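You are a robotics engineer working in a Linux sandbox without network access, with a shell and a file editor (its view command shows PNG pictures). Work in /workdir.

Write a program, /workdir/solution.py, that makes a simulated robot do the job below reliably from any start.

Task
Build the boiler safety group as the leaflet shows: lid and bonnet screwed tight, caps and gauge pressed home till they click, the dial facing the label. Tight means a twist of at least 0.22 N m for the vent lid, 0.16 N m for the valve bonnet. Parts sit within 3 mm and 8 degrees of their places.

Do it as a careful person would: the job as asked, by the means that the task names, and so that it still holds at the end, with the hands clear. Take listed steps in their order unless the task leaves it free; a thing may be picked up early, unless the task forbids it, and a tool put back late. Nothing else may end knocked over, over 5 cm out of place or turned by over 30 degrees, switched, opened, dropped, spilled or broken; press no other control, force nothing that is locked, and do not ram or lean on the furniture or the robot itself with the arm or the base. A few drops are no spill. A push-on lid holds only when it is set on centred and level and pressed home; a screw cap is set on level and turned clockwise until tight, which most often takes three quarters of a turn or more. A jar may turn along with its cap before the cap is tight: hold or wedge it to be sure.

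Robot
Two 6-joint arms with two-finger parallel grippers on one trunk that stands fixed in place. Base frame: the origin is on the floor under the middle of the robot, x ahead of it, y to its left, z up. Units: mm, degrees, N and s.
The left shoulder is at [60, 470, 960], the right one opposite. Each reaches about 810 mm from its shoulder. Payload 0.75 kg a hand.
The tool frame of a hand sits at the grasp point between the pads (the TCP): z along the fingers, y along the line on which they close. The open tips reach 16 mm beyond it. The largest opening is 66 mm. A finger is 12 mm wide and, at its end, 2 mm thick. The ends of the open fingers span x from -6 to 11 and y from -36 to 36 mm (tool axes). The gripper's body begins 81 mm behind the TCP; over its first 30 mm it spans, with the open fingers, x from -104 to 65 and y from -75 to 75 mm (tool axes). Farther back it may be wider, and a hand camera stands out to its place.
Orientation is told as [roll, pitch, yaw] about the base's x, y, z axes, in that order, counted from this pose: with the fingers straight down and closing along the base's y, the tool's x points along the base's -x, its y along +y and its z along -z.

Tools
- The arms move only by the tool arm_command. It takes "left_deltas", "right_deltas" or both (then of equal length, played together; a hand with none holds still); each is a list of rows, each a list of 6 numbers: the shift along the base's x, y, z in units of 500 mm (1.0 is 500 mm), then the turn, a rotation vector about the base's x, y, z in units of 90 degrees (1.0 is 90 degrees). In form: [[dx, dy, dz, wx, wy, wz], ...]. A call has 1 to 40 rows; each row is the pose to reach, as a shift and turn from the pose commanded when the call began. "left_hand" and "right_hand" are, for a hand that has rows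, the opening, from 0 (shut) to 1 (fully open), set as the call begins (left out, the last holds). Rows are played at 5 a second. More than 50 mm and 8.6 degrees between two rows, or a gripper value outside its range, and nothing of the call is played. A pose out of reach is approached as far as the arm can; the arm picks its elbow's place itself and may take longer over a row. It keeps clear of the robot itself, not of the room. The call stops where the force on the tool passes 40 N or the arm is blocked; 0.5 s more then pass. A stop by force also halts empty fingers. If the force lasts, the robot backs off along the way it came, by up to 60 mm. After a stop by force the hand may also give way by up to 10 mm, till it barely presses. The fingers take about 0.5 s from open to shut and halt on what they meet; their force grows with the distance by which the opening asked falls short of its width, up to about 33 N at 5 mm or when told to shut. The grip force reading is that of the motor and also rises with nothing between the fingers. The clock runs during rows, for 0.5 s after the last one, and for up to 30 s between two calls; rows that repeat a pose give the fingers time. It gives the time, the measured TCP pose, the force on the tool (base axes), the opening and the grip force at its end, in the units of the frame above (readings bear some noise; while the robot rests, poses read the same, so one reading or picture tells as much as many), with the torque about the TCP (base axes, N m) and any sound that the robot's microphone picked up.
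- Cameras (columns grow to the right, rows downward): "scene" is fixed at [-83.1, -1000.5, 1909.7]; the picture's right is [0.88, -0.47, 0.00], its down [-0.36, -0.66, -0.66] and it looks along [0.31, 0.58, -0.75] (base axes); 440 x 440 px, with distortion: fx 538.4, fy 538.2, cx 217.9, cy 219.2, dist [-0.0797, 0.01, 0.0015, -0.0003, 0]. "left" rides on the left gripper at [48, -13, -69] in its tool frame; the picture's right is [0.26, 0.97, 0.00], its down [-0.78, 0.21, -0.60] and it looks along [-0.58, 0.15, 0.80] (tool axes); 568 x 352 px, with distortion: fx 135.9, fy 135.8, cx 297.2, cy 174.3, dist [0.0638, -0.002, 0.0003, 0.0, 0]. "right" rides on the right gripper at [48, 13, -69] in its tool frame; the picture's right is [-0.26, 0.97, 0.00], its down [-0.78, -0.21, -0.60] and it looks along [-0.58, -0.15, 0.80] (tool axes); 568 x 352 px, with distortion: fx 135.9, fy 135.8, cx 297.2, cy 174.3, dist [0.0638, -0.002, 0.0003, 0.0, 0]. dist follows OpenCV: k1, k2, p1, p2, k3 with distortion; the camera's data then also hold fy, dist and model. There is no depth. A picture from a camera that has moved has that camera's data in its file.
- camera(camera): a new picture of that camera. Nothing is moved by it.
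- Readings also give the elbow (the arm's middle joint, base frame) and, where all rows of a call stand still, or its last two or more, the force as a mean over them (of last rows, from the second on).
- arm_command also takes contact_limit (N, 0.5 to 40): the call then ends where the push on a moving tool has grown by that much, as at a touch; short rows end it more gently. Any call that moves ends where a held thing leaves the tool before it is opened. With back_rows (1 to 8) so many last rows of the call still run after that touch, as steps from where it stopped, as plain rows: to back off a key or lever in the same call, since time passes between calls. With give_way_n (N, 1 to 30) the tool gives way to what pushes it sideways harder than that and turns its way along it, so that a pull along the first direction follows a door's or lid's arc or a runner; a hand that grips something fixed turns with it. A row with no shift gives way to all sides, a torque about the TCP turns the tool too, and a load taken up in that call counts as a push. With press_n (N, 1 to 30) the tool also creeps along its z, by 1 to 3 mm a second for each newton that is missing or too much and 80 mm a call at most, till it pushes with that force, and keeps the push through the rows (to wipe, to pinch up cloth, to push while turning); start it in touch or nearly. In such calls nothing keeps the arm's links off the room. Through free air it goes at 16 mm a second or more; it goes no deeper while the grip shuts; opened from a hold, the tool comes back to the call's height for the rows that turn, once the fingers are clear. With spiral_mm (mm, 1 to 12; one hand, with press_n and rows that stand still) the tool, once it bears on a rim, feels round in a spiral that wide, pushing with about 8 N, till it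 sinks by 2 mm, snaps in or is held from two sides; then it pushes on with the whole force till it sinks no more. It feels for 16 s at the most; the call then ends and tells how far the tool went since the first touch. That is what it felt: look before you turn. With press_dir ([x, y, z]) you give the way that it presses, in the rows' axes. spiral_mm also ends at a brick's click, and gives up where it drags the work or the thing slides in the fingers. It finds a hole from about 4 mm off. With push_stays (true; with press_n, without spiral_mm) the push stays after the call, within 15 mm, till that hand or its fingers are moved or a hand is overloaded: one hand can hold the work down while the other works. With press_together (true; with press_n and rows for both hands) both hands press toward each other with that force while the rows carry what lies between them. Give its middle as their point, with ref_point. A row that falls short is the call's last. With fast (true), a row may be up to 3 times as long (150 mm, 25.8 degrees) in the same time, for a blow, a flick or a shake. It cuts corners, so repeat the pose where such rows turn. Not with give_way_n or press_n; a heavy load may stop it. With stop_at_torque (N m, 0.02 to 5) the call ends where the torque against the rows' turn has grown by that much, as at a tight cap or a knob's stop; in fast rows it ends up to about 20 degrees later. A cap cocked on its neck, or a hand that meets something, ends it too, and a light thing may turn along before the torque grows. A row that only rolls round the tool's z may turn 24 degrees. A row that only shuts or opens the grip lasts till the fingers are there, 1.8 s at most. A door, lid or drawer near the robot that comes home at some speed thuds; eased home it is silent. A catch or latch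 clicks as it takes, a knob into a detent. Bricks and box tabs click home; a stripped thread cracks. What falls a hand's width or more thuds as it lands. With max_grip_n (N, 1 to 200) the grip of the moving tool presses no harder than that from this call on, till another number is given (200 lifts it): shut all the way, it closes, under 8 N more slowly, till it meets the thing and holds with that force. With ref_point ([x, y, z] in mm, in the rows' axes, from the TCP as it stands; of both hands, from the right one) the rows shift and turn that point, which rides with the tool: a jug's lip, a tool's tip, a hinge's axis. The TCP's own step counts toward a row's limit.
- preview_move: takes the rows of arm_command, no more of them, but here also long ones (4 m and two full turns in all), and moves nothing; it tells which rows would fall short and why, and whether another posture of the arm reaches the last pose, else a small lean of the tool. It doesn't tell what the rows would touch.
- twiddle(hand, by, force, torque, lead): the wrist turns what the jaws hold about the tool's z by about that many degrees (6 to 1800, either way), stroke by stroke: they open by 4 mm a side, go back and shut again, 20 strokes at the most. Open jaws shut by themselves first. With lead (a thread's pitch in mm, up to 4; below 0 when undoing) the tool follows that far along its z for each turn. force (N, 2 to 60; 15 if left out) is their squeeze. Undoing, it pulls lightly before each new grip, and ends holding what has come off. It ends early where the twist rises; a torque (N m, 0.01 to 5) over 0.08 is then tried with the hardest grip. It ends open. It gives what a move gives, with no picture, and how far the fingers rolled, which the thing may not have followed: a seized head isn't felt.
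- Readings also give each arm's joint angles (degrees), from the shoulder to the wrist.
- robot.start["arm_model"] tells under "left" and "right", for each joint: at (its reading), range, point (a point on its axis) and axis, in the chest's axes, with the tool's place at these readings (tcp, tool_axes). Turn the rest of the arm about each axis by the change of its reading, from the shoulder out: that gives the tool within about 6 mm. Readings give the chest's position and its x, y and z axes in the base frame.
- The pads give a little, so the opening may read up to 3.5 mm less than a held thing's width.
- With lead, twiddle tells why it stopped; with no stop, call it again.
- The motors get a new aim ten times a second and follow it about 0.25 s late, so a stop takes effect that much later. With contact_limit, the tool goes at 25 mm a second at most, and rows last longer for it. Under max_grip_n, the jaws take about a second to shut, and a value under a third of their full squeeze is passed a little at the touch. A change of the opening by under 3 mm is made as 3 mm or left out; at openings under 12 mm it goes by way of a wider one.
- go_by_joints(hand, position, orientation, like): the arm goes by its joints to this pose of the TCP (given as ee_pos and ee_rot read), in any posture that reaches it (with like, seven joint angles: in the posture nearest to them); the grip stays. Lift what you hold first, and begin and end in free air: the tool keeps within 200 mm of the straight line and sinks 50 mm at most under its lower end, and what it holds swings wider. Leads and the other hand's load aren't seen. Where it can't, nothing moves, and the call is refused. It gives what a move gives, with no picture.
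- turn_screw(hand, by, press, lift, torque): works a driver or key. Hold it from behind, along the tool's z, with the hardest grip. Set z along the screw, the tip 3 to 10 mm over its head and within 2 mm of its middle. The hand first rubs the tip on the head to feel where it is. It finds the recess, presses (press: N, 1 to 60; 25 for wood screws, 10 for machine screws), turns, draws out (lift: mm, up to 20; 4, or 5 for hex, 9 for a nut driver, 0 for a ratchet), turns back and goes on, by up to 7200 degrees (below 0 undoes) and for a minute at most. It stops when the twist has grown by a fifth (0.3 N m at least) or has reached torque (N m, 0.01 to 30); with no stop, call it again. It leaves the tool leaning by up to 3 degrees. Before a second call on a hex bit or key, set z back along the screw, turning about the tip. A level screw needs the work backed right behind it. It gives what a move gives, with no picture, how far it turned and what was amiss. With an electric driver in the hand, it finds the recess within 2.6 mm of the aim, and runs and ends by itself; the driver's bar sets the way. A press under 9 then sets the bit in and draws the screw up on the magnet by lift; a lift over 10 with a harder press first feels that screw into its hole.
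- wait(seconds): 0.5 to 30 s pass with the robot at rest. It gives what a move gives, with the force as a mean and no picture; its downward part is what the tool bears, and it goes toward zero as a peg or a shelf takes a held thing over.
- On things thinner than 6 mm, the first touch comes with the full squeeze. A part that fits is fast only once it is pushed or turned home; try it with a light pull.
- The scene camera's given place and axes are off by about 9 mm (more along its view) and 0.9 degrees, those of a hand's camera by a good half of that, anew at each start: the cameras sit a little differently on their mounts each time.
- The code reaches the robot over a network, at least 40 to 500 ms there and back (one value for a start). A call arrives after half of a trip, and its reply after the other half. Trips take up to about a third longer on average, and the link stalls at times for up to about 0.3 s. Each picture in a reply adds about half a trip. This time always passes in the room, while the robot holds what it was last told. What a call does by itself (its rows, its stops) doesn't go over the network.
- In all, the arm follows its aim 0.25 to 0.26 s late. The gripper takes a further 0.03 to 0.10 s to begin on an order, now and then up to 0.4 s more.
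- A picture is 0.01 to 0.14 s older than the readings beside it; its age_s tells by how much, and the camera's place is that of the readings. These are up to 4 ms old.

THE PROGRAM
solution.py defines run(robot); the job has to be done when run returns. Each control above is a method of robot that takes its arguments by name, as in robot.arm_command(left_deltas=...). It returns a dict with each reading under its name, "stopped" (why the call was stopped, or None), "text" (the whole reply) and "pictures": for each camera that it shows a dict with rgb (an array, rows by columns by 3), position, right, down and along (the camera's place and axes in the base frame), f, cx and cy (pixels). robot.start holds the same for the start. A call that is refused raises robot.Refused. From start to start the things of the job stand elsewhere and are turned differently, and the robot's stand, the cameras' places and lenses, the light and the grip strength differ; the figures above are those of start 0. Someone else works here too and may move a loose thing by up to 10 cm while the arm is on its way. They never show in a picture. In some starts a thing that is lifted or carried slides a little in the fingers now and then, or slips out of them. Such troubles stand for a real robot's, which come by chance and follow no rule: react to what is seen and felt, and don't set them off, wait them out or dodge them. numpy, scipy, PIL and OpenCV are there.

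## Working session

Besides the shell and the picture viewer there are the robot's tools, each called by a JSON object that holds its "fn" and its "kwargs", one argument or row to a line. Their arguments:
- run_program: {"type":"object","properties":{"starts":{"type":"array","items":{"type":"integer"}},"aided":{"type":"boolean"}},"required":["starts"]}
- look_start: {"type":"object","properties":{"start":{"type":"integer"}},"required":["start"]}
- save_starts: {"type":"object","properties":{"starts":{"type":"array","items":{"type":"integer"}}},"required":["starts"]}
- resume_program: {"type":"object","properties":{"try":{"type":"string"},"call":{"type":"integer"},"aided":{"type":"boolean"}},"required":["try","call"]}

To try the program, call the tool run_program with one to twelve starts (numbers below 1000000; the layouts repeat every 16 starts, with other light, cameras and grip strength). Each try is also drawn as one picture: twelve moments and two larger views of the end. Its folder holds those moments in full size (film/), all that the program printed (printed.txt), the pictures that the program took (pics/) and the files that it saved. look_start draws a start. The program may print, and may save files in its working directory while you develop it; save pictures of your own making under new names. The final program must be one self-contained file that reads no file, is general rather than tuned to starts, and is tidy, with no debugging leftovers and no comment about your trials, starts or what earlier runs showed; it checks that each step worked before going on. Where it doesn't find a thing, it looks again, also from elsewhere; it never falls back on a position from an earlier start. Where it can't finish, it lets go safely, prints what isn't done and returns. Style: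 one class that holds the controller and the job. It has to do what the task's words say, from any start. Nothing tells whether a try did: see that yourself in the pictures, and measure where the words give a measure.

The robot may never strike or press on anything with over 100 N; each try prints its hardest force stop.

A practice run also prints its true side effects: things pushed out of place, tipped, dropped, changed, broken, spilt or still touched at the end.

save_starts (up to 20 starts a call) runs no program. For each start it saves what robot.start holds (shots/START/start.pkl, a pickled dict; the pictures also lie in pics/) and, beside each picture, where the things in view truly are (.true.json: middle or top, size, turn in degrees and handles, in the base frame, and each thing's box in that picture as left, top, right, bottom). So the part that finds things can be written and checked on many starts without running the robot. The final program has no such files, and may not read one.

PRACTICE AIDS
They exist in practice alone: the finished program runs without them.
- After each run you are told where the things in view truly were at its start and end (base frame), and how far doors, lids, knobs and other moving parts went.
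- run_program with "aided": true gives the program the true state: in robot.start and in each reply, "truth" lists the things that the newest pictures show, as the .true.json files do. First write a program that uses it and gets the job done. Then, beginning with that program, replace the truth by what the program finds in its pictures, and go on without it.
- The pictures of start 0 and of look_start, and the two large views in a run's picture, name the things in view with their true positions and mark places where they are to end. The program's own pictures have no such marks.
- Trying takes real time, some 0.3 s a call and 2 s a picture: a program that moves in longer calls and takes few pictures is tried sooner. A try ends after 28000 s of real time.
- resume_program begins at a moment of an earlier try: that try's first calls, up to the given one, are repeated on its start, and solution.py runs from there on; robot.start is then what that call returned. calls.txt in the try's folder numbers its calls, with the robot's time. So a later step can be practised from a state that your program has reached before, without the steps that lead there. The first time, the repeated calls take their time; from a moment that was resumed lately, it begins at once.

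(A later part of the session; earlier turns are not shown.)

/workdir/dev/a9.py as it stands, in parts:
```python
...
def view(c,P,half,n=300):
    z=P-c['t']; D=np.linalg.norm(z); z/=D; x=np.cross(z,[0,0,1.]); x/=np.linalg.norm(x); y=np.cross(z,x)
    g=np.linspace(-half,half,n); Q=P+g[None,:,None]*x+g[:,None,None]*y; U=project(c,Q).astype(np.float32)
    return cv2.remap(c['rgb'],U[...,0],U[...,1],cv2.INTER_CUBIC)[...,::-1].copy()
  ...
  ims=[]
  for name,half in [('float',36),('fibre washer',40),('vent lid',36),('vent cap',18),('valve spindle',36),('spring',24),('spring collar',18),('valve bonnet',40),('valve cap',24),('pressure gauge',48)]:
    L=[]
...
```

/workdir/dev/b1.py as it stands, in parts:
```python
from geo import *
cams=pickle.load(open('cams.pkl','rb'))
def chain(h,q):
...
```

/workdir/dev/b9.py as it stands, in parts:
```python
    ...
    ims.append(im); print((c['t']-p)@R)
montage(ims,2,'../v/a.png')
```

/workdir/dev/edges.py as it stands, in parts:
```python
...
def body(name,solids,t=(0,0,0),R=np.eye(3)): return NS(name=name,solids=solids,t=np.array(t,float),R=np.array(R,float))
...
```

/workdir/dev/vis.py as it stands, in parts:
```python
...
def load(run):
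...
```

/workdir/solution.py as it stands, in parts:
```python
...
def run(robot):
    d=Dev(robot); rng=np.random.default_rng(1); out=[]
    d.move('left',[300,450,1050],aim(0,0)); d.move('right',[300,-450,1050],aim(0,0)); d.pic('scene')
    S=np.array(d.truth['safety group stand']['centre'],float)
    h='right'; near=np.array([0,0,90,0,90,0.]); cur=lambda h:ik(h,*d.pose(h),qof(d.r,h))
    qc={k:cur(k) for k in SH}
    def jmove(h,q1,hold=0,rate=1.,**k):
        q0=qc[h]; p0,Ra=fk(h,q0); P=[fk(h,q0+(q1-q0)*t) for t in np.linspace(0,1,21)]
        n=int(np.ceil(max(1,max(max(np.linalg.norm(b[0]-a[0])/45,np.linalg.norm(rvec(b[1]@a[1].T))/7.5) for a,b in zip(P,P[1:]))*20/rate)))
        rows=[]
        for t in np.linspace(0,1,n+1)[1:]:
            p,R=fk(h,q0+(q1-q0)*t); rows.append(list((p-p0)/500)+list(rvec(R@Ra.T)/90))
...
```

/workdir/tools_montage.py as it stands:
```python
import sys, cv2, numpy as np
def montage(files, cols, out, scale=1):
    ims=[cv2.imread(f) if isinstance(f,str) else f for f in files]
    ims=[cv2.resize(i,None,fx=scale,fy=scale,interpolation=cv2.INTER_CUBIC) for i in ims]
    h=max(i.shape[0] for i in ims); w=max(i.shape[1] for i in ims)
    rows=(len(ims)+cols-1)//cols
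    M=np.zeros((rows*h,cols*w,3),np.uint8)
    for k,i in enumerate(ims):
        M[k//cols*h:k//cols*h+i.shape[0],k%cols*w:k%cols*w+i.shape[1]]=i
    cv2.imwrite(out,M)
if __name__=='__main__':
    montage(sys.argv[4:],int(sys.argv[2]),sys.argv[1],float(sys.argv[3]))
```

View /workdir/v/a.png

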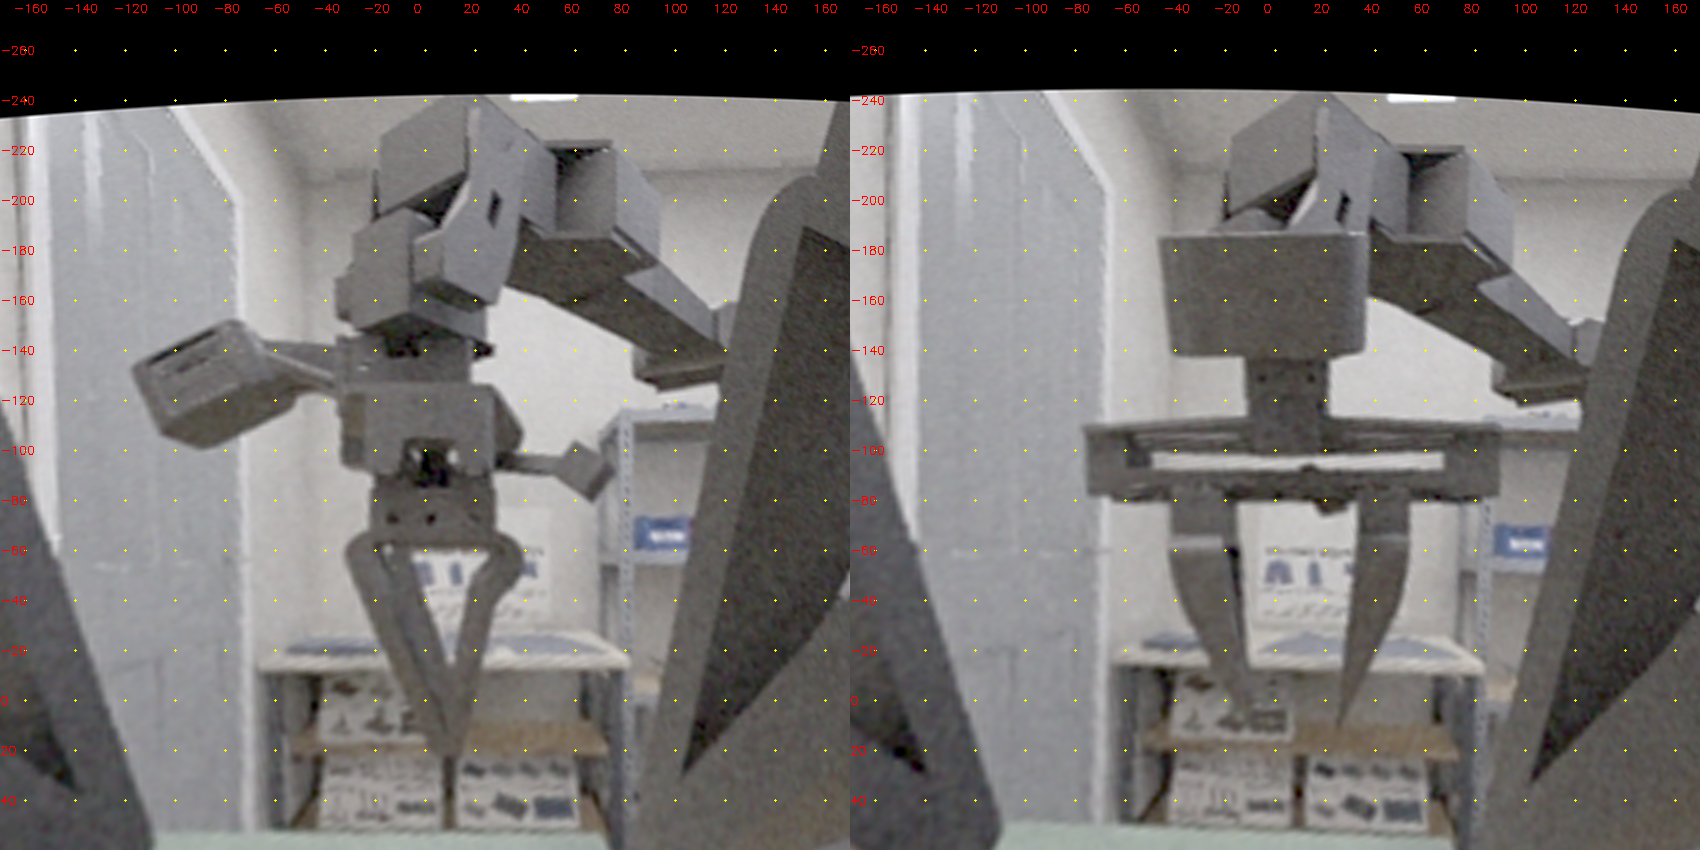

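```bash
cd /workdir/src; cat > a_math.py <<'E'
"""Builds the boiler safety group with two arms and their hand cameras.

Units are mm, degrees and N. Poses are 4 x 4 matrices. The work frame has its origin on the kit board under the
middle of the stand, x away from the label, y toward the vent and z up.
"""
from types import SimpleNamespace as Item

import cv2
import numpy as np
from scipy.spatial.transform import Rotation

X, Y, Z = np.eye(3)


# ---------------------------------------------------------------------------------------------------- poses

def unit(v):
    return v / np.maximum(np.linalg.norm(v, axis=-1, keepdims=True), 1e-12)


def pose(place=(0, 0, 0), axes=np.eye(3)):
    place, axes = np.asarray(place, float), np.asarray(axes, float)
    out = np.zeros(np.broadcast_shapes(place.shape[:-1], axes.shape[:-2]) + (4, 4))
    out[..., :3, :3], out[..., :3, 3], out[..., 3, 3] = axes, place, 1
    return out


def turn(vector):
    """Rotation matrices of rotation vectors."""
    vector = np.array(vector, float)
    return Rotation.from_rotvec(vector.reshape(-1, 3), degrees=True).as_matrix().reshape(vector.shape + (3,))


def spin(axis, angle):
    """The pose that is turned about the x, y or z axis (0, 1, 2)."""
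    angle = np.radians(angle)
    i, j = (axis + 1) % 3, (axis + 2) % 3
    out = pose(np.zeros(np.shape(angle) + (3,)))
    out[..., i, i] = out[..., j, j] = np.cos(angle)
    out[..., j, i], out[..., i, j] = np.sin(angle), -np.sin(angle)
    return out


def rise(height):
    return pose(np.multiply.outer(height, Z))


def invert(frame):
    axes = frame[..., :3, :3].swapaxes(-1, -2)
    return pose(-(axes @ frame[..., :3, 3:])[..., 0], axes)


def carry(frame, points):
    return points @ frame[..., :3, :3].swapaxes(-1, -2) + (frame[..., None, :3, 3] if np.ndim(points) > 1
                                                           else frame[..., :3, 3])


def nudge(frame, step):
    """Shifts a pose by step[:3] and turns it about its origin by step[3:]."""
    step = np.asarray(step, float)
    return pose(frame[..., :3, 3] + step[..., :3], turn(step[..., 3:]) @ frame[..., :3, :3])


def gap(goal, start):
    """The step that nudges start onto goal."""
    rotation = goal[..., :3, :3] @ start[..., :3, :3].swapaxes(-1, -2)
    vector = Rotation.from_matrix(rotation.reshape(-1, 3, 3)).as_rotvec(degrees=True)
    return np.concatenate([goal[..., :3, 3] - start[..., :3, 3], vector.reshape(rotation.shape[:-1])], -1)


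def angle_between(a, b):
    return np.degrees(np.arccos(np.clip(np.sum(unit(a) * unit(b), -1), -1, 1)))


def swing(a, b):
    """The shortest rotation vector that takes direction a to direction b."""
    return unit(np.cross(a, b) + 1e-9 * X) * angle_between(a, b)[..., None]


def heading(v):
    return np.degrees(np.arctan2(v[..., 1], v[..., 0]))


def wrap(angle):
    return (angle + 180) % 360 - 180


def mesh(*ranges):
    """All combinations of the given values, one per row."""
    return np.stack(np.meshgrid(*ranges, indexing='ij'), -1).reshape(-1, len(ranges)).astype(float)


def aim(place, azimuth, lean):
    """A tool pose whose fingers point down, leaning toward the azimuth, with the camera on the low side."""
    return pose(place) @ spin(2, azimuth) @ spin(1, 180 - np.asarray(lean, float))


# ------------------------------------------------------------------------------------------------------ arms

SHOULDERS = {'left': np.array([60., 470, 960]), 'right': np.array([60., -470, 960])}
UPPER_ARM, ELBOW_BEND, FOREARM, HAND_LENGTH = np.hypot(300, 60), np.degrees(np.arctan2(60, 300)), 300., 199.7
JOINT_LOW = np.array([-150., -60, 27, -120, 10, -165])
JOINT_HIGH = np.array([150., 67.5, 150, 120, 115, 165])
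JOINT_PLAY = np.array([.14, .52, .32, .14, .2, .18])
JOINT_STIFFNESS = np.array([2.5, 4.9, 4.5, 1., 2.4, .7])
MAX_OPENING = 66.


def links(q, stretch=(0, 0)):
    """The frames of the six joints and of the tool, seen from the shoulder."""
    q, stretch = np.moveaxis(np.asarray(q, float), -1, 0), np.moveaxis(np.asarray(stretch, float), -1, 0)
    waist = spin(2, q[0])
    shoulder = waist @ spin(1, q[1] + ELBOW_BEND)
    elbow = shoulder @ rise(UPPER_ARM + stretch[0]) @ spin(1, q[2] - ELBOW_BEND)
    forearm = elbow @ rise(FOREARM + stretch[1]) @ spin(2, q[3])
    wrist = forearm @ spin(1, q[4])
    flange = wrist @ spin(2, q[5])
    return waist, shoulder, elbow, forearm, wrist, flange, flange @ rise(HAND_LENGTH)


def joints_for(tool, stretch=(0, 0)):
    """Inverse of links, with the elbow up and the wrist bent down. Out of reach, the elbow comes out straight."""
    upper, fore = UPPER_ARM + stretch[0], FOREARM + stretch[1]
    wrist = tool[..., :3, 3] - HAND_LENGTH * tool[..., :3, 2]
    bend = np.arccos(np.clip((np.sum(wrist ** 2, -1) - upper ** 2 - fore ** 2) / (2 * upper * fore), -1, 1))
    lean = (np.arctan2(np.hypot(wrist[..., 0], wrist[..., 1]), wrist[..., 2])
            - np.arctan2(fore * np.sin(bend), upper + fore * np.cos(bend)))
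    waist, lean, bend = heading(wrist), np.degrees(lean), np.degrees(bend)
    rest = spin(1, -lean - bend) @ spin(2, -waist) @ tool
    return np.stack([waist, lean - ELBOW_BEND, bend + ELBOW_BEND, heading(rest[..., :3, 2]),
                     angle_between(rest[..., :3, 2], Z), heading(rest[..., 2, :3] * [-1, 1, 1])], -1)


def joint_room(q):
    """Degrees left to the nearest joint limit."""
    return np.minimum(q - JOINT_LOW, JOINT_HIGH - q).min(-1)


def joint_torques(q, force, place):
    """Torques (N m) at the joints of a force that acts at a place seen from the shoulder."""
    return np.stack([np.sum(frame[..., :3, axis] * np.cross(place - frame[..., :3, 3], force), -1) / 1000
                     for frame, axis in zip(links(q), (2, 1, 1, 2, 1, 2))], -1)


def joint_sag(q):
    """Degrees by which the joints hang under their command."""
    frames = links(q)
    hand = joint_torques(q, -8.8 * Z, carry(frames[5], 75 * Z))
    forearm = joint_torques(q, -7.4 * Z, carry(frames[2], 150 * Z)) * [1, 1, 1, 0, 0, 0]
    upper = joint_torques(q, -7.8 * Z, carry(frames[1], 215 * Z)) * [1, 1, 0, 0, 0, 0]
    return (hand + forearm + upper) * [0, .14, .13, 1., .38, 0]


# An arm's errors: joint zeros (6), shoulder place and turn (6), link lengths (2), tool place and turn (6).
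ARM_ERROR_SPREAD = np.array([1, .6, .6, 2.5, 1.8, 3, 5, 4, 2, .25, .25, .25, 1.2, 1.2, .7, .7, .7, .2, .2, .2])


def arm_frames(side, errors, layout):
    """The shoulder in the work frame and the true tool in the read one. The layout is the stand's x, y, z, yaw."""
    work = pose(layout[..., :3]) @ spin(2, layout[..., 3])
    return invert(work) @ nudge(pose(SHOULDERS[side]), errors[..., 6:12]), nudge(np.eye(4), errors[..., 14:])


def true_tool(side, q, errors, layout):
    shoulder, tool = arm_frames(side, errors, layout)
    return shoulder @ links(q + errors[..., :6], errors[..., 12:14])[-1] @ tool


E
cat > c_edges.py <<'E'
# ---------------------------------------------------------------------------------------------------- seeing

def project(view, points, camera=None):
    """Pixels of points; a camera pose other than the view's own may be given."""
    local = carry(invert(view.camera if camera is None else camera), points)
    depth = np.maximum(local[..., 2], 1e-3)
    x, y = local[..., 0] / depth, local[..., 1] / depth
    k1, k2, p1, p2, k3 = view.distortion
    r2 = np.minimum(x * x + y * y, 9)
    gain = 1 + r2 * (k1 + r2 * (k2 + r2 * k3))
    return np.stack([x * gain + 2 * p1 * x * y + p2 * (r2 + 2 * x * x),
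                     y * gain + p1 * (r2 + 2 * y * y) + 2 * p2 * x * y], -1) * view.focal + view.centre


def sight_lines(view, pixels):
    """Directions of pixels in the camera's axes."""
    lens = np.array([[view.focal[0], 0, view.centre[0]], [0, view.focal[1], view.centre[1]], [0, 0, 1]])
    flat = cv2.undistortPointsIter(pixels.reshape(-1, 1, 2), lens, view.distortion, None, None, (3, 50, 1e-8))
    return np.c_[flat[:, 0], np.ones(len(flat))]


def sample(image, pixels, method=cv2.INTER_LINEAR, outside=None):
    """The image at rows by columns of pixels."""
    border = dict(borderMode=cv2.BORDER_REPLICATE) if outside is None else dict(borderValue=outside)
    return cv2.remap(image, np.clip(pixels, -999, 9999).astype(np.float32), None, method, **border)


def cast(bodies, origin, directions):
    """How far each ray runs to the first solid, that solid's material and the number of its body."""
    solids = [(solid, body.pose @ solid.pose, k) for k, body in enumerate(bodies) for solid in body.solids]
    back = invert(np.array([frame for _, frame, _ in solids]))
    half = np.array([solid.half for solid, _, _ in solids])[:, None]
    is_round, bore = (np.array([getattr(solid, key) for solid, _, _ in solids])[:, None] for key in ('round', 'bore'))
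    start = carry(back, np.reshape(origin, (-1, 3)))
    way = np.reshape(directions, (-1, 3)) @ back[:, :3, :3].swapaxes(1, 2)
    way = np.where(abs(way) < 1e-7, 1e-7, way)
    one, other = (-half - start) / way, (half - start) / way
    low, high = np.minimum(one, other), np.maximum(one, other)
    a, b, c = (u[..., 0] * v[..., 0] + u[..., 1] * v[..., 1] for u, v in ((way, way), (start, way), (start, start)))
    outer, inner = (np.sqrt(np.maximum(b * b - a * (c - radius ** 2), 0)) for radius in (half[..., 0], bore))
    near = np.maximum(np.where(is_round, (-b - outer) / a, np.maximum(low[..., 0], low[..., 1])), low[..., 2])
    far = np.minimum(np.where(is_round, (outer - b) / a, np.minimum(high[..., 0], high[..., 1])), high[..., 2])
    near = np.where(abs(near * a + b) < inner, (inner - b) / a, near)
    reach = np.where((near < far) & (near > 0), near, np.inf)
    first, reach = reach.argmin(0), reach.min(0)
    hit = np.isfinite(reach)
    return (reach, np.where(hit, np.array([solid.material for solid, _, _ in solids])[first], MATERIAL['room']),
            np.where(hit, np.array([k for _, _, k in solids])[first], -1))


def outline(solid, eye, spacing):
    """Points on a solid's silhouette, its direction there and a way out of the solid, in the solid's frame."""
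    half, lines, pieces = solid.half, [], []
    if solid.round:
        count = int(np.clip(2 * np.pi * half[0] / spacing, 12, 70))
        angles = (np.arange(count) + .5) * 2 * np.pi / count
        ring = np.c_[np.cos(angles), np.sin(angles), np.zeros(count)]
        for end in (-1, 1):
            seen = end * eye[2] > half[2]
            out = ring[(ring @ eye > half[0]) != seen]
            pieces.append((out * half[0] + end * half[2] * Z, np.cross(Z, out), out + end * Z))
            out = ring[((ring @ eye < solid.bore) != seen) & (solid.bore > 0)]
            pieces.append((out * solid.bore + end * half[2] * Z, np.cross(Z, out), end * Z - out))
        if np.hypot(*eye[:2]) > half[0]:
            for side in (-1, 1):
                out = turn(Z * (heading(eye) + side * np.degrees(np.arccos(half[0] / np.hypot(*eye[:2])))))[:, 0]
                lines.append((out * half[0], 2, out))
    else:
        for i, j, k in ((0, 1, 2), (1, 2, 0), (2, 0, 1)):
            for u, v in ((-1, -1), (-1, 1), (1, -1), (1, 1)):
                if (u * eye[i] > half[i]) != (v * eye[j] > half[j]):
                    out = u * np.eye(3)[i] + v * np.eye(3)[j]
                    lines.append((out * half, k, out))
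    for middle, k, out in lines:
        count = int(min(2 * half[k] / spacing + .6, 80))
        along = np.tile(np.eye(3)[k], (count, 1))
        points = middle + along * (half[k] * ((2 * np.arange(count)[:, None] + 1) / max(count, 1) - 1))
        pieces.append((points, along, np.tile(out, (count, 1))))
    return [np.vstack(column) for column in zip(*pieces)] if pieces else [np.zeros((0, 3))] * 3


def edge_points(view, points, along, out):
    """Edge points with their outward normals in space and in the picture, and the pixels per mm across them."""
    normal = unit(np.cross(points - view.camera[:3, 3], along))
    normal *= np.sign(np.sum(normal * out, 1))[:, None]
    pixel = project(view, points)
    across = unit((project(view, points + .01 * unit(along)) - pixel)[:, ::-1] * [1, -1])
    gain = np.sum((project(view, points + .1 * normal) - pixel) * across, 1) / .1
    return Item(point=points, normal=normal, pixel=pixel, across=across * np.sign(gain)[:, None], gain=abs(gain))


def subset(edges, keep):
    return Item(**{key: value[keep] for key, value in vars(edges).items()})


def in_sight(view, points):
    """Which points lie inside the picture and are not behind the fingers."""
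    local = carry(invert(view.camera), points)
    hidden = sample(view.hidden, project(view, points)[None], cv2.INTER_NEAREST, 1)[0]
    return (local[:, 2] > 10) & (np.hypot(local[:, 0], local[:, 1]) < 2.4 * local[:, 2]) & (hidden == 0)


def contour(view, body, world, spacing=2.5):
    """The visible points of a body's silhouette at which it stands out from another material."""
    eye, pieces = view.camera[:3, 3], []
    for solid in body.solids:
        if solid.exact:
            frame = body.pose @ solid.pose
            local = carry(invert(frame), eye)
            distance = max(np.linalg.norm(np.maximum(abs(local) - solid.half, 0)), 40)
            points, along, out = outline(solid, local, spacing * distance / view.focal[0])
            pieces.append((carry(frame, points), along @ frame[:3, :3].T, out @ frame[:3, :3].T,
                           np.full(len(points), solid.material)))
    points, along, out, material = map(np.concatenate, zip(*pieces))
    edges = edge_points(view, points, along, out)
    edges.inside = edges.outside = material
    edges = subset(edges, in_sight(view, points))
    if len(edges.point):
        rays = edges.point - eye
        pixel = edges.normal * np.linalg.norm(rays, axis=1)[:, None] / view.focal[0]
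        reach, seen, _ = cast(world, eye, np.vstack([rays + 1.5 * pixel, rays + .2 * pixel, rays - .1 * pixel]))
        reach, (edges.outside, beside, within) = reach[:len(rays)], seen.reshape(3, -1)
        edges = subset(edges, (reach > .91) & (edges.outside != edges.inside) & (beside == edges.outside)
                       & (within == edges.inside))
    return edges


def find_edges(view, edges, radius):
    """Pixels from each edge point to the matching colour step in the picture, and how far that is trusted."""
    if not len(edges.point):
        return np.zeros(0), np.zeros(0)
    steps = np.arange(-radius - 3, radius + 3.01, .5)
    pixels = edges.pixel[:, None] + edges.across[:, None] * steps[:, None]
    aside = edges.across[:, None, ::-1] * [.8, -.8]
    colours = sum(sample(view.rgb, pixels + k * aside, cv2.INTER_CUBIC) / 3 for k in (-1, 0, 1))
    shade = np.einsum('nkc,nc->nk', log_colour(colours), CONTRAST[edges.inside, edges.outside])
    drop = (shade[:, 2:-10] + shade[:, 3:-9] + shade[:, 4:-8] - shade[:, 8:-4] - shade[:, 9:-3] - shade[:, 10:-2]) / 3
    score = np.minimum(drop, 1 + .1 * drop) * (1 - .35 * (steps[6:-6] / (radius + .5)) ** 2)
    score[sample(view.hidden, pixels[:, 6:-6], cv2.INTER_NEAREST, 1) > 0] = 0
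    rows, best = np.arange(len(score)), score.argmax(1)
    strength = drop[rows, best] * (score[rows, best] > 0)
    mix = np.einsum('nkc,nc->nk', colours, colours[rows, best + 2] - colours[rows, best + 10])
    slope = np.zeros_like(mix)
    slope[:, 2:-2] = mix[:, :-4] + mix[:, 1:-3] - mix[:, 3:-1] - mix[:, 4:]
    peak = best + 3 + slope[rows[:, None], best[:, None] + np.arange(3, 10)].argmax(1)
    before, top, after = (slope[rows, peak + k] for k in (-1, 0, 1))
    offset = steps[peak] + .5 * np.clip(.5 * (before - after) / np.minimum(before - 2 * top + after, -1e-6), -.5, .5)
    return offset, np.clip((strength - .2) / .3, 0, 1) * (top >= np.maximum(before, after))


def edge_motion(edges, pivot):
    """Pixels that each edge point moves per mm and degree of its body's motion about the pivot."""
    push = edges.normal * edges.gain[:, None]
    return np.c_[push, np.radians(np.cross(edges.point - pivot, push))]


def align(frame, spread, measure, radii):
    """Moves a pose, known to the given covariance, till the edges that measure(pose, radius) finds fit it."""
    start, firmness, fit = frame, np.linalg.inv(spread), None
    for radius in radii:
        motion, offset, trust = measure(frame, radius)
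        step, noise = np.zeros(6), max(.7, radius / 3)
        for _ in range(6):
            weight = trust / (1 + ((offset - motion @ step) / max(.8, .5 * radius)) ** 2) ** 2
            information = motion.T @ (motion * weight[:, None]) / noise ** 2
            step = np.linalg.solve(information + firmness,
                                   motion.T @ (weight * offset) / noise ** 2 + firmness @ gap(start, frame))
        frame = nudge(frame, step)
        fit = Item(pose=frame, information=information, count=len(offset), support=weight.sum() / max(len(offset), 1),
                   pull=motion.T @ (weight * (offset - motion @ step)) / noise ** 2)
    return fit


E
cat > b_shapes.py <<'E'
# ---------------------------------------------------------------------------------------------------- things

def log_colour(rgb):
    """Log brightness, redness and blueness."""
    level = np.log(np.maximum(np.asarray(rgb, np.float32), 0) + 8)
    return np.stack([level[..., 1], level[..., 0] - level[..., 1], level[..., 2] - level[..., 1]], -1)


# Typical colour of each material, and the spread of its log brightness, redness and blueness.
COLOURS = {
    'wood': ((200, 165, 115), (.25, .05, .05)), 'bench': ((95, 120, 105), (.25, .05, .05)),
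    'plate': ((70, 90, 110), (.3, .06, .06)), 'rim': ((35, 44, 52), (.3, .06, .06)),
    'brass': ((165, 120, 30), (.6, .12, .25)), 'white': ((215, 212, 208), (.2, .05, .05)),
    'black': ((50, 50, 55), (.35, .06, .06)), 'red': ((175, 45, 45), (.25, .15, .1)),
    'fibre': ((160, 70, 50), (.25, .12, .1)), 'steel': ((140, 140, 140), (.6, .06, .06)),
    'oak': ((150, 110, 75), (.35, .07, .07)), 'finger': ((22, 22, 22), (.4, .15, .15)),
    'room': ((170, 170, 170), (.8, .08, .08))}
MATERIAL = {name: k for k, name in enumerate(COLOURS)}
COLOUR_MEAN = log_colour([rgb for rgb, _ in COLOURS.values()])
COLOUR_SPREAD = np.array([spread for _, spread in COLOURS.values()])
COLOUR_STEP = COLOUR_MEAN[:, None] - COLOUR_MEAN
CONTRAST = COLOUR_STEP / (COLOUR_SPREAD[:, None] ** 2 + COLOUR_SPREAD ** 2)
CONTRAST /= np.sum(CONTRAST * COLOUR_STEP, -1, keepdims=True) + 1e-9


def disc(material, radius, low, high, at=(0, 0, 0), axis=2, bore=0, exact=True):
    """A cylinder along an axis. Only the edges of exact solids are measured against."""
    axes = np.roll(np.eye(3), 2 - axis, 1)
    return Item(material=MATERIAL[material], pose=pose(at + axes[:, 2] * (low + high) / 2, axes), round=True,
                half=np.array([radius, radius, (high - low) / 2]), bore=bore, exact=exact)


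def block(material, low, high, exact=True):
    return Item(material=MATERIAL[material], pose=pose(np.add(low, high) / 2), round=False,
                half=np.subtract(high, low) / 2, bore=0, exact=exact)


E
cd ../dev; cat > mk.py <<'E'
import glob,sys
def source(files=None): return ''.join(open(f).read() for f in sorted(glob.glob('/workdir/src/[a-y]_*.py')))
if __name__=='__main__':
    s=source()
    for f in sys.argv[1:] or ['/workdir/src/z_run.py']: s+=open(f).read()
    open('/workdir/solution.py','w').write(s)
E
cat > L.py <<'E'
import mk,pickle,glob,json,sys,time,os
open('/workdir/dev/_lib.py','w').write(mk.source())
from _lib import *
import _lib
sys.path.append('/workdir')
from tools_montage import montage
np.set_printoptions(precision=2,suppress=True,linewidth=200)
def oldviews():
    V=[]
    for c in pickle.load(open('cams.pkl','rb')):
        o=np.r_[c['S'][:2],732]; hid=c['hide'].astype(np.uint8); hid[:3]=hid[-3:]=1; hid[:,:3]=hid[:,-3:]=1
        V.append(Item(rgb=c['rgb'],camera=pose(c['t']-o,c['R']),focal=np.array([c['f'],c['fy']]),centre=np.array([c['cx'],c['cy']]),distortion=np.array(c['dist'],float),hidden=hid,side=c['h'],run=c['run'],truth=c['truth'],origin=o,w=c['w'],mount=pose(c['tm'],c['Rm']),read=pose(c['tp'],c['tR'])))
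    return V
def crop(v,P,half,n=260,pts=None,w=None,gamma=1):
    P=np.array(P,float); e=v.camera[:3,3]; z=unit(P-e); x=unit(np.cross(z,Z)); y=np.cross(z,x); D=np.linalg.norm(P-e)
    g=np.linspace(-half,half,n); im=sample(np.ascontiguousarray(v.rgb).astype(np.uint8),project(v,P+g[None,:,None]*x+g[:,None,None]*y),cv2.INTER_CUBIC,0)[...,::-1].copy()
    if gamma!=1: im=(255*(im/255.)**gamma).astype(np.uint8)
    if pts is not None:
        r=pts-e; u=np.c_[r@x,r@y]/(r@z)[:,None]*D
        for i,a in enumerate((u+half)/(2*half)*(n-1)):
            if abs(a).max()<5000: cv2.circle(im,tuple(np.round(a*8).astype(int)),8,(255,0,255) if w is None or w[i]>.3 else (255,255,0),-1,cv2.LINE_AA,3)
    return im
def full(v,pts=None,scale=2,w=None):
    im=cv2.resize(v.rgb[...,::-1].astype(np.uint8),None,fx=scale,fy=scale,interpolation=cv2.INTER_CUBIC)
    if pts is not None and len(pts):
        for i,u in enumerate(project(v,pts)):
            if abs(u).max()<3000: cv2.circle(im,tuple(np.round(((u+.5)*scale-.5)*8).astype(int)),7,(255,0,255) if w is None or w[i]>.3 else (255,255,0),-1,cv2.LINE_AA,3)
    return cv2.rotate(im,cv2.ROTATE_180)
def text(im,s,y=14): cv2.putText(im,s,(3,y),0,.45,(0,0,0),3); cv2.putText(im,s,(3,y),0,.45,(255,255,255),1); return im
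E
cat > c1.py <<'E'
from L import *
V=oldviews()
# orthophoto of the board from all views of one run
ims=[]
for run in ('start8','start15'):
    g=mesh(np.arange(-400,400,.6),np.arange(-170,230,.6))[:,::-1]; P=np.c_[g,np.zeros(len(g))]; acc=np.zeros((len(P),3)); best=np.full(len(P),1e9)
    for v in V:
        if not v.run.endswith(run): continue
        u=project(v,P).reshape(-1,667,2); c=sample(v.rgb,u,cv2.INTER_CUBIC).reshape(-1,3); h=sample(v.hidden,u,cv2.INTER_NEAREST,1).ravel()
        r=P-v.camera[:3,3]; d=np.linalg.norm(r,axis=1); d=d*(d/-r[:,2])**3+1e9*(h>0)+1e9*(r@v.camera[:3,2]<.4*d); k=d<best; acc[k]=c[k]; best[k]=d[k]
    im=acc.reshape(-1,667,3).transpose(1,0,2)[::-1,::-1,::-1].astype(np.uint8).copy()
    for y in range(-350,400,50):
        for x in range(-150,230,50): p=(int((400-y)/.6),int((230-x)/.6)); cv2.circle(im,p,2,(255,0,255),-1); cv2.putText(im,str(y),(p[0]-12,12),0,.4,(0,255,255),1); cv2.putText(im,str(x),(2,p[1]),0,.4,(0,255,255),1)
    ims.append(im)
montage(ims,1,'../v/a.png')
for i in range(16):
    T={}
    for f in glob.glob(f'/workdir/shots/{i}/pics/*.true.json'):
        for t in json.load(open(f))['things']: T[t['name']]=t
    S=np.array(T['safety group stand']['centre']); l=T.get('leaflet')
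    P=np.array([t['centre'] for n,t in T.items() if 'safety' not in n and n!='leaflet'])-S
    print(i,l and (np.array(l['centre'])-S,l['size'],l['yaw']),P.min(0)[:2],P.max(0)[:2],len(P))
E
python c1.py
```

```text
0 None [-112. -333.] [165. 361.] 10
1 None [-138. -242.] [154. 381.] 10
2 None [-119. -323.] [148. 331.] 10
3 (array([307.,  62.,  71.]), [420.0, 193.0, 265.0], -89.0) [-110. -246.] [155. 396.] 10
4 None [-144. -347.] [163. 360.] 10
5 (array([333.,  41.,  71.]), [420.0, 193.0, 265.0], -98.0) [-132. -501.] [159. 290.] 10
6 None [-147. -271.] [164. 349.] 10
7 None [-109. -222.] [146. 367.] 10
8 None [-131. -343.] [214. 415.] 10
9 None [ -90. -336.] [200. 361.] 10
10 None [-119. -395.] [169. 504.] 11
11 None [-139. -361.] [146. 324.] 10
12 None [-150. -380.] [161. 290.] 10
13 None [-162. -359.] [148. 290.] 10
14 None [-131. -313.] [139. 422.] 10
15 None [-177. -351.] [146. 290.] 10
```

View /workdir/v/a.png

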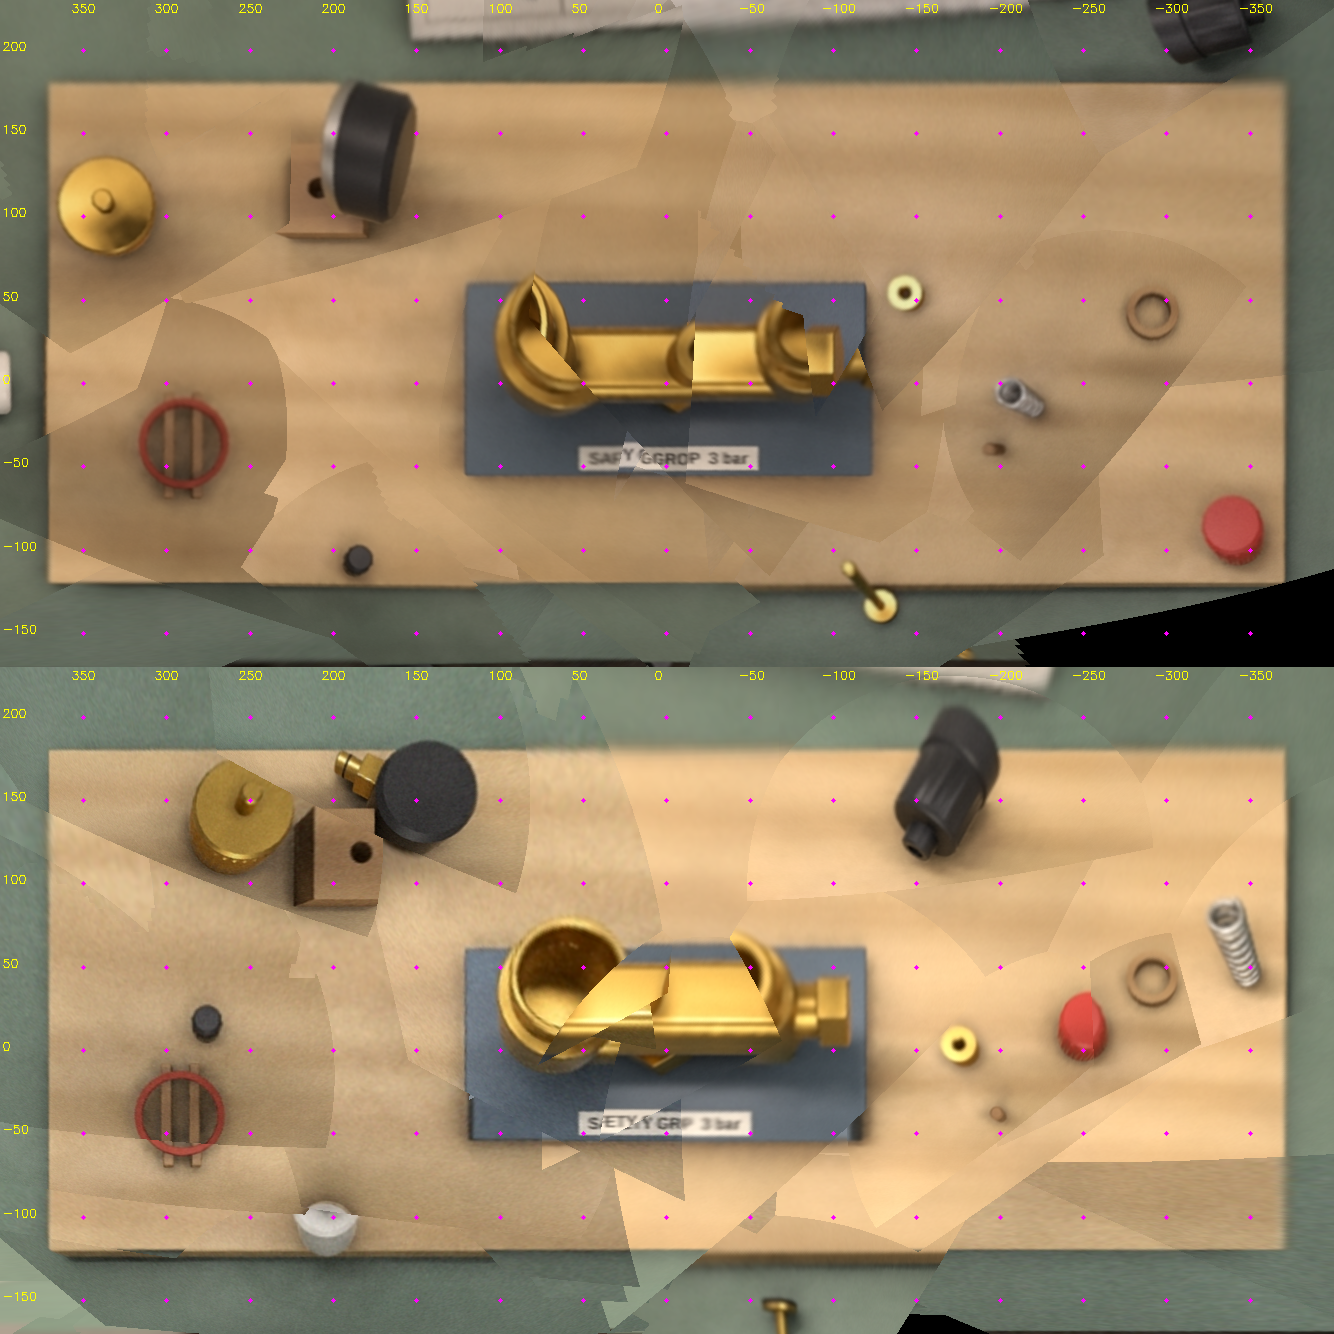

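```bash
cd /workdir/dev; cat > c2.py <<'E'
from L import *
import re
SPEC={
'float':"[disc('white',<16.5>,1,<29>),disc('white',15.5,0,<30>),disc('white',<5.5>,29,47),disc('white',4.5,29,48)]",
'fibre washer':"[disc('fibre',<25>,0,<3>,bore=<21.5>)]",
'vent lid':"[disc('brass',<25>,0,<19>),disc('brass',23.5,0,<20.5>),disc('brass',<4.5>,19,31),disc('brass',3.5,19,32)]",
'vent cap':"[disc('black',<8>,0,<14>),disc('black',7,0,<15>)]",
'valve spindle':"[disc('black',<9.8>,0,2),disc('brass',<10>,2,<5>),disc('brass',<3>,4,<59.5>)]",
'spring':"[disc('steel',<7.5>,<0.5>,<33.5>)]",
'spring collar':"[disc('brass',<9.5>,0,<9>)]",
'valve bonnet':"[disc('black',<19>,0,<14>),disc('black',<17>,13,<41>),disc('black',<6.5>,40,<52>)]",
'valve cap':"[disc('red',<15>,0,<16.5>),disc('red',13.5,0,<18>)]",
'pressure gauge':"[disc('black',<25>,-9,<9>,(0,0,48),0),disc('black',<22.5>,0,<12>,(0,0,48),0),disc('steel',<25.1>,<-11.5>,-9,(0,0,48),0),block('brass',(<-7>,<-7>,<13>),(<7>,<7>,25)),disc('brass',<5.5>,<0.5>,13)]",
}
FIX="""[block('wood',(-120,-370,-12),(180,370,0)),block('bench',(-160,-900,-40),(600,900,-12),False),
 block('plate',(-55,-120,11.6),(55,120,12)),block('rim',(-55,-120,0),(55,120,11.6),False),block('white',(<-51.4>,-55.3,11.8),(<-38>,55.3,12.1)),
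 block('brass',(<-14.9>,<-83.6>,<31>),(<14.9>,<82.7>,<54>)),disc('brass',17,12,31,exact=False),
 disc('brass',<24.7>,<54>,<88>,(0,75,0)),disc('brass',<21>,88,<101>,(0,75,0)),disc('brass',<12>,54,<66.4>),
 disc('brass',<18.7>,<50>,<78>,(0,-75,0)),disc('brass',<14>,78,<89>,(0,-75,0)),disc('brass',<12>,<-116>,-80,(0,0,62),1,exact=False),
 block('oak',(<86>,<176>,0),(<134>,<224>,<18>)),block('oak',(<-70>,<279>,0),(<-10>,<284>,8)),block('oak',(-70,<296>,0),(-10,<301>,8)),disc('oak',<15>,0,<3>,(40,-290,0),bore=<10>),disc('oak',<3>,0,<12>,(-40,-200,0))]"""
def make(spec,x=None):
    if x is None: return np.array([float(v) for v in re.findall('<([^>]*)>',spec)])
    it=iter(x); return re.sub('<[^>]*>',lambda m:'%.4g'%next(it) if len(x) else '',spec)
def build(spec,x):
    it=iter(x); return eval(re.sub('<[^>]*>',lambda m:repr(float(next(it))),spec))
def support(s,frame,P,N):
    F=frame@s.pose; n=N@F[:3,:3]; l=carry(invert(F),P)
    if s.round:
        inner=(s.bore>0)&(np.hypot(l[:,0],l[:,1])<(s.bore+s.half[0])/2)
        return N@F[:3,3]+np.where(inner,-s.bore,s.half[0])*np.hypot(n[:,0],n[:,1])+s.half[2]*abs(n[:,2])
    return N@F[:3,3]+abs(n)@s.half
def dparam(spec,x,body,e,alts):
    S=np.array([support(s,body.pose,e.point,e.normal) for s in body.solids]); d=abs(S-np.sum(e.point*e.normal,1))
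    far=np.array([np.linalg.norm(np.maximum(abs(carry(invert(body.pose@s.pose),e.point))-s.half,0),axis=1) for s in body.solids]); k=(d+far).argmin(0); i=np.arange(len(k))
    return np.array([(np.array([support(s,body.pose,e.point,e.normal) if (k==j).any() else S[j] for j,s in enumerate(a)])-S)[k,i]/.01*e.gain for a in alts]).T
def tpose(t,origin,name,conv=0):
    R=turn(Z*t['yaw'])@turn([X,Y,-X,-Y][conv]*t['tilt']); h=t['size'][2]
    if name=='pressure gauge': R=R@turn(Z*90)
    return pose(np.array(t['centre'])-origin-R[:,2]*h/2,R)
if __name__=='__main__':
  V=oldviews(); spec=FIX; x=make(spec); x0=x.copy()
  for r in (5,4,3,2,2,2):
    body=Item(pose=np.eye(4),solids=build(spec,x)); alts=[build(spec,x+.01*d) for d in np.eye(len(x))]; H=np.eye(len(x))*.3; b=.3*(x0-x); st=[]
    for v in V:
        e=contour(v,body,[body]); d,w=find_edges(v,e,r); w=w/(1+(d/max(.7,r*.5))**2)**2
        J=np.c_[-edge_motion(e,v.camera[:3,3]),dparam(spec,x,body,e,alts)]; A=J.T@(J*w[:,None]); g=J.T@(w*d); A[:6,:6]+=np.eye(6)*.02; Ai=np.linalg.inv(A[:6,:6])
        H+=A[6:,6:]-A[6:,:6]@Ai@A[:6,6:]; b+=g[6:]-A[6:,:6]@Ai@g[:6]; st.append((Ai,A[:6,6:],g[:6],np.sum(w*d*d),w.sum(),len(w)))
    dx=np.linalg.solve(H,b); x+=dx
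    for v,(Ai,B,g,*_) in zip(V,st): v.camera=nudge(v.camera,Ai@(g-B@dx))
    print(r,np.sqrt(sum(s[3] for s in st)/sum(s[4] for s in st)),sum(s[4] for s in st)/sum(s[5] for s in st))
  print(make(spec,x)); print(np.sqrt(np.diag(np.linalg.inv(H)))*.4)
  pickle.dump((V,x),open('V.pkl','wb')); body=Item(pose=np.eye(4),solids=build(spec,x)); ims=[]
  for v in [v for v in V if '005' in v.run][1:15]:
    e=contour(v,body,[body]); d,w=find_edges(v,e,2); P=min([(0,75,75),(0,-75,65)],key=lambda p:np.linalg.norm(p-v.camera[:3,3])); ims.append(crop(v,P,55,380,e.point,w/(1+d*d)))
  montage(ims[:10],5,'../v/a.png')
E
time python c2.py
```

```text
5 0.5873409181019554 0.6812021528277407
4 0.43337763155767517 0.691615232932085
3 0.3487544559546568 0.673023107699339
2 0.27078343519553094 0.6332341003281183
2 0.26476802392671683 0.6376980455085436
2 0.2618555885448777 0.6403019446766435
[block('wood',(-120,-370,-12),(180,370,0)),block('bench',(-160,-900,-40),(600,900,-12),False),
 block('plate',(-55,-120,11.6),(55,120,12)),block('rim',(-55,-120,0),(55,120,11.6),False),block('white',(-51.57,-55.3,11.8),(-38.15,55.3,12.1)),
 block('brass',(-14.93,-83.4,31.14),(15.11,82.68,53.97)),disc('brass',17,12,31,exact=False),
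 disc('brass',24.71,54.32,88.22,(0,75,0)),disc('brass',18.35,88,100.1,(0,75,0)),disc('brass',11.85,54,65.57),
 disc('brass',18.69,50,78.15,(0,-75,0)),disc('brass',12.32,78,87.76,(0,-75,0)),disc('brass',12,-116,-80,(0,0,62),1,exact=False),
 block('oak',(86.51,176.5,0),(134.3,224.3,18.33)),block('oak',(-69.95,279.6,0),(-10.38,285.2,8)),block('oak',(-70,295.9,0),(-10,301.6,8)),disc('oak',14.67,0,1.908,(40,-290,0),bore=11.18),disc('oak',3.419,0,11.43,(-40,-200,0))]
[0.01 0.01 0.02 0.05 0.04 0.03 0.06 0.05 0.01 0.05 0.06 0.05 0.05 0.05 0.09 0.02 0.09 0.06 0.09 0.08 0.73 0.73 0.03 0.03 0.07 0.04 0.06 0.04 0.05 0.06 0.06 0.04 0.05 0.03 0.06 0.04 0.02 0.08]
real	0m18.751s
user	0m22.677s
sys	0m0.336s
```

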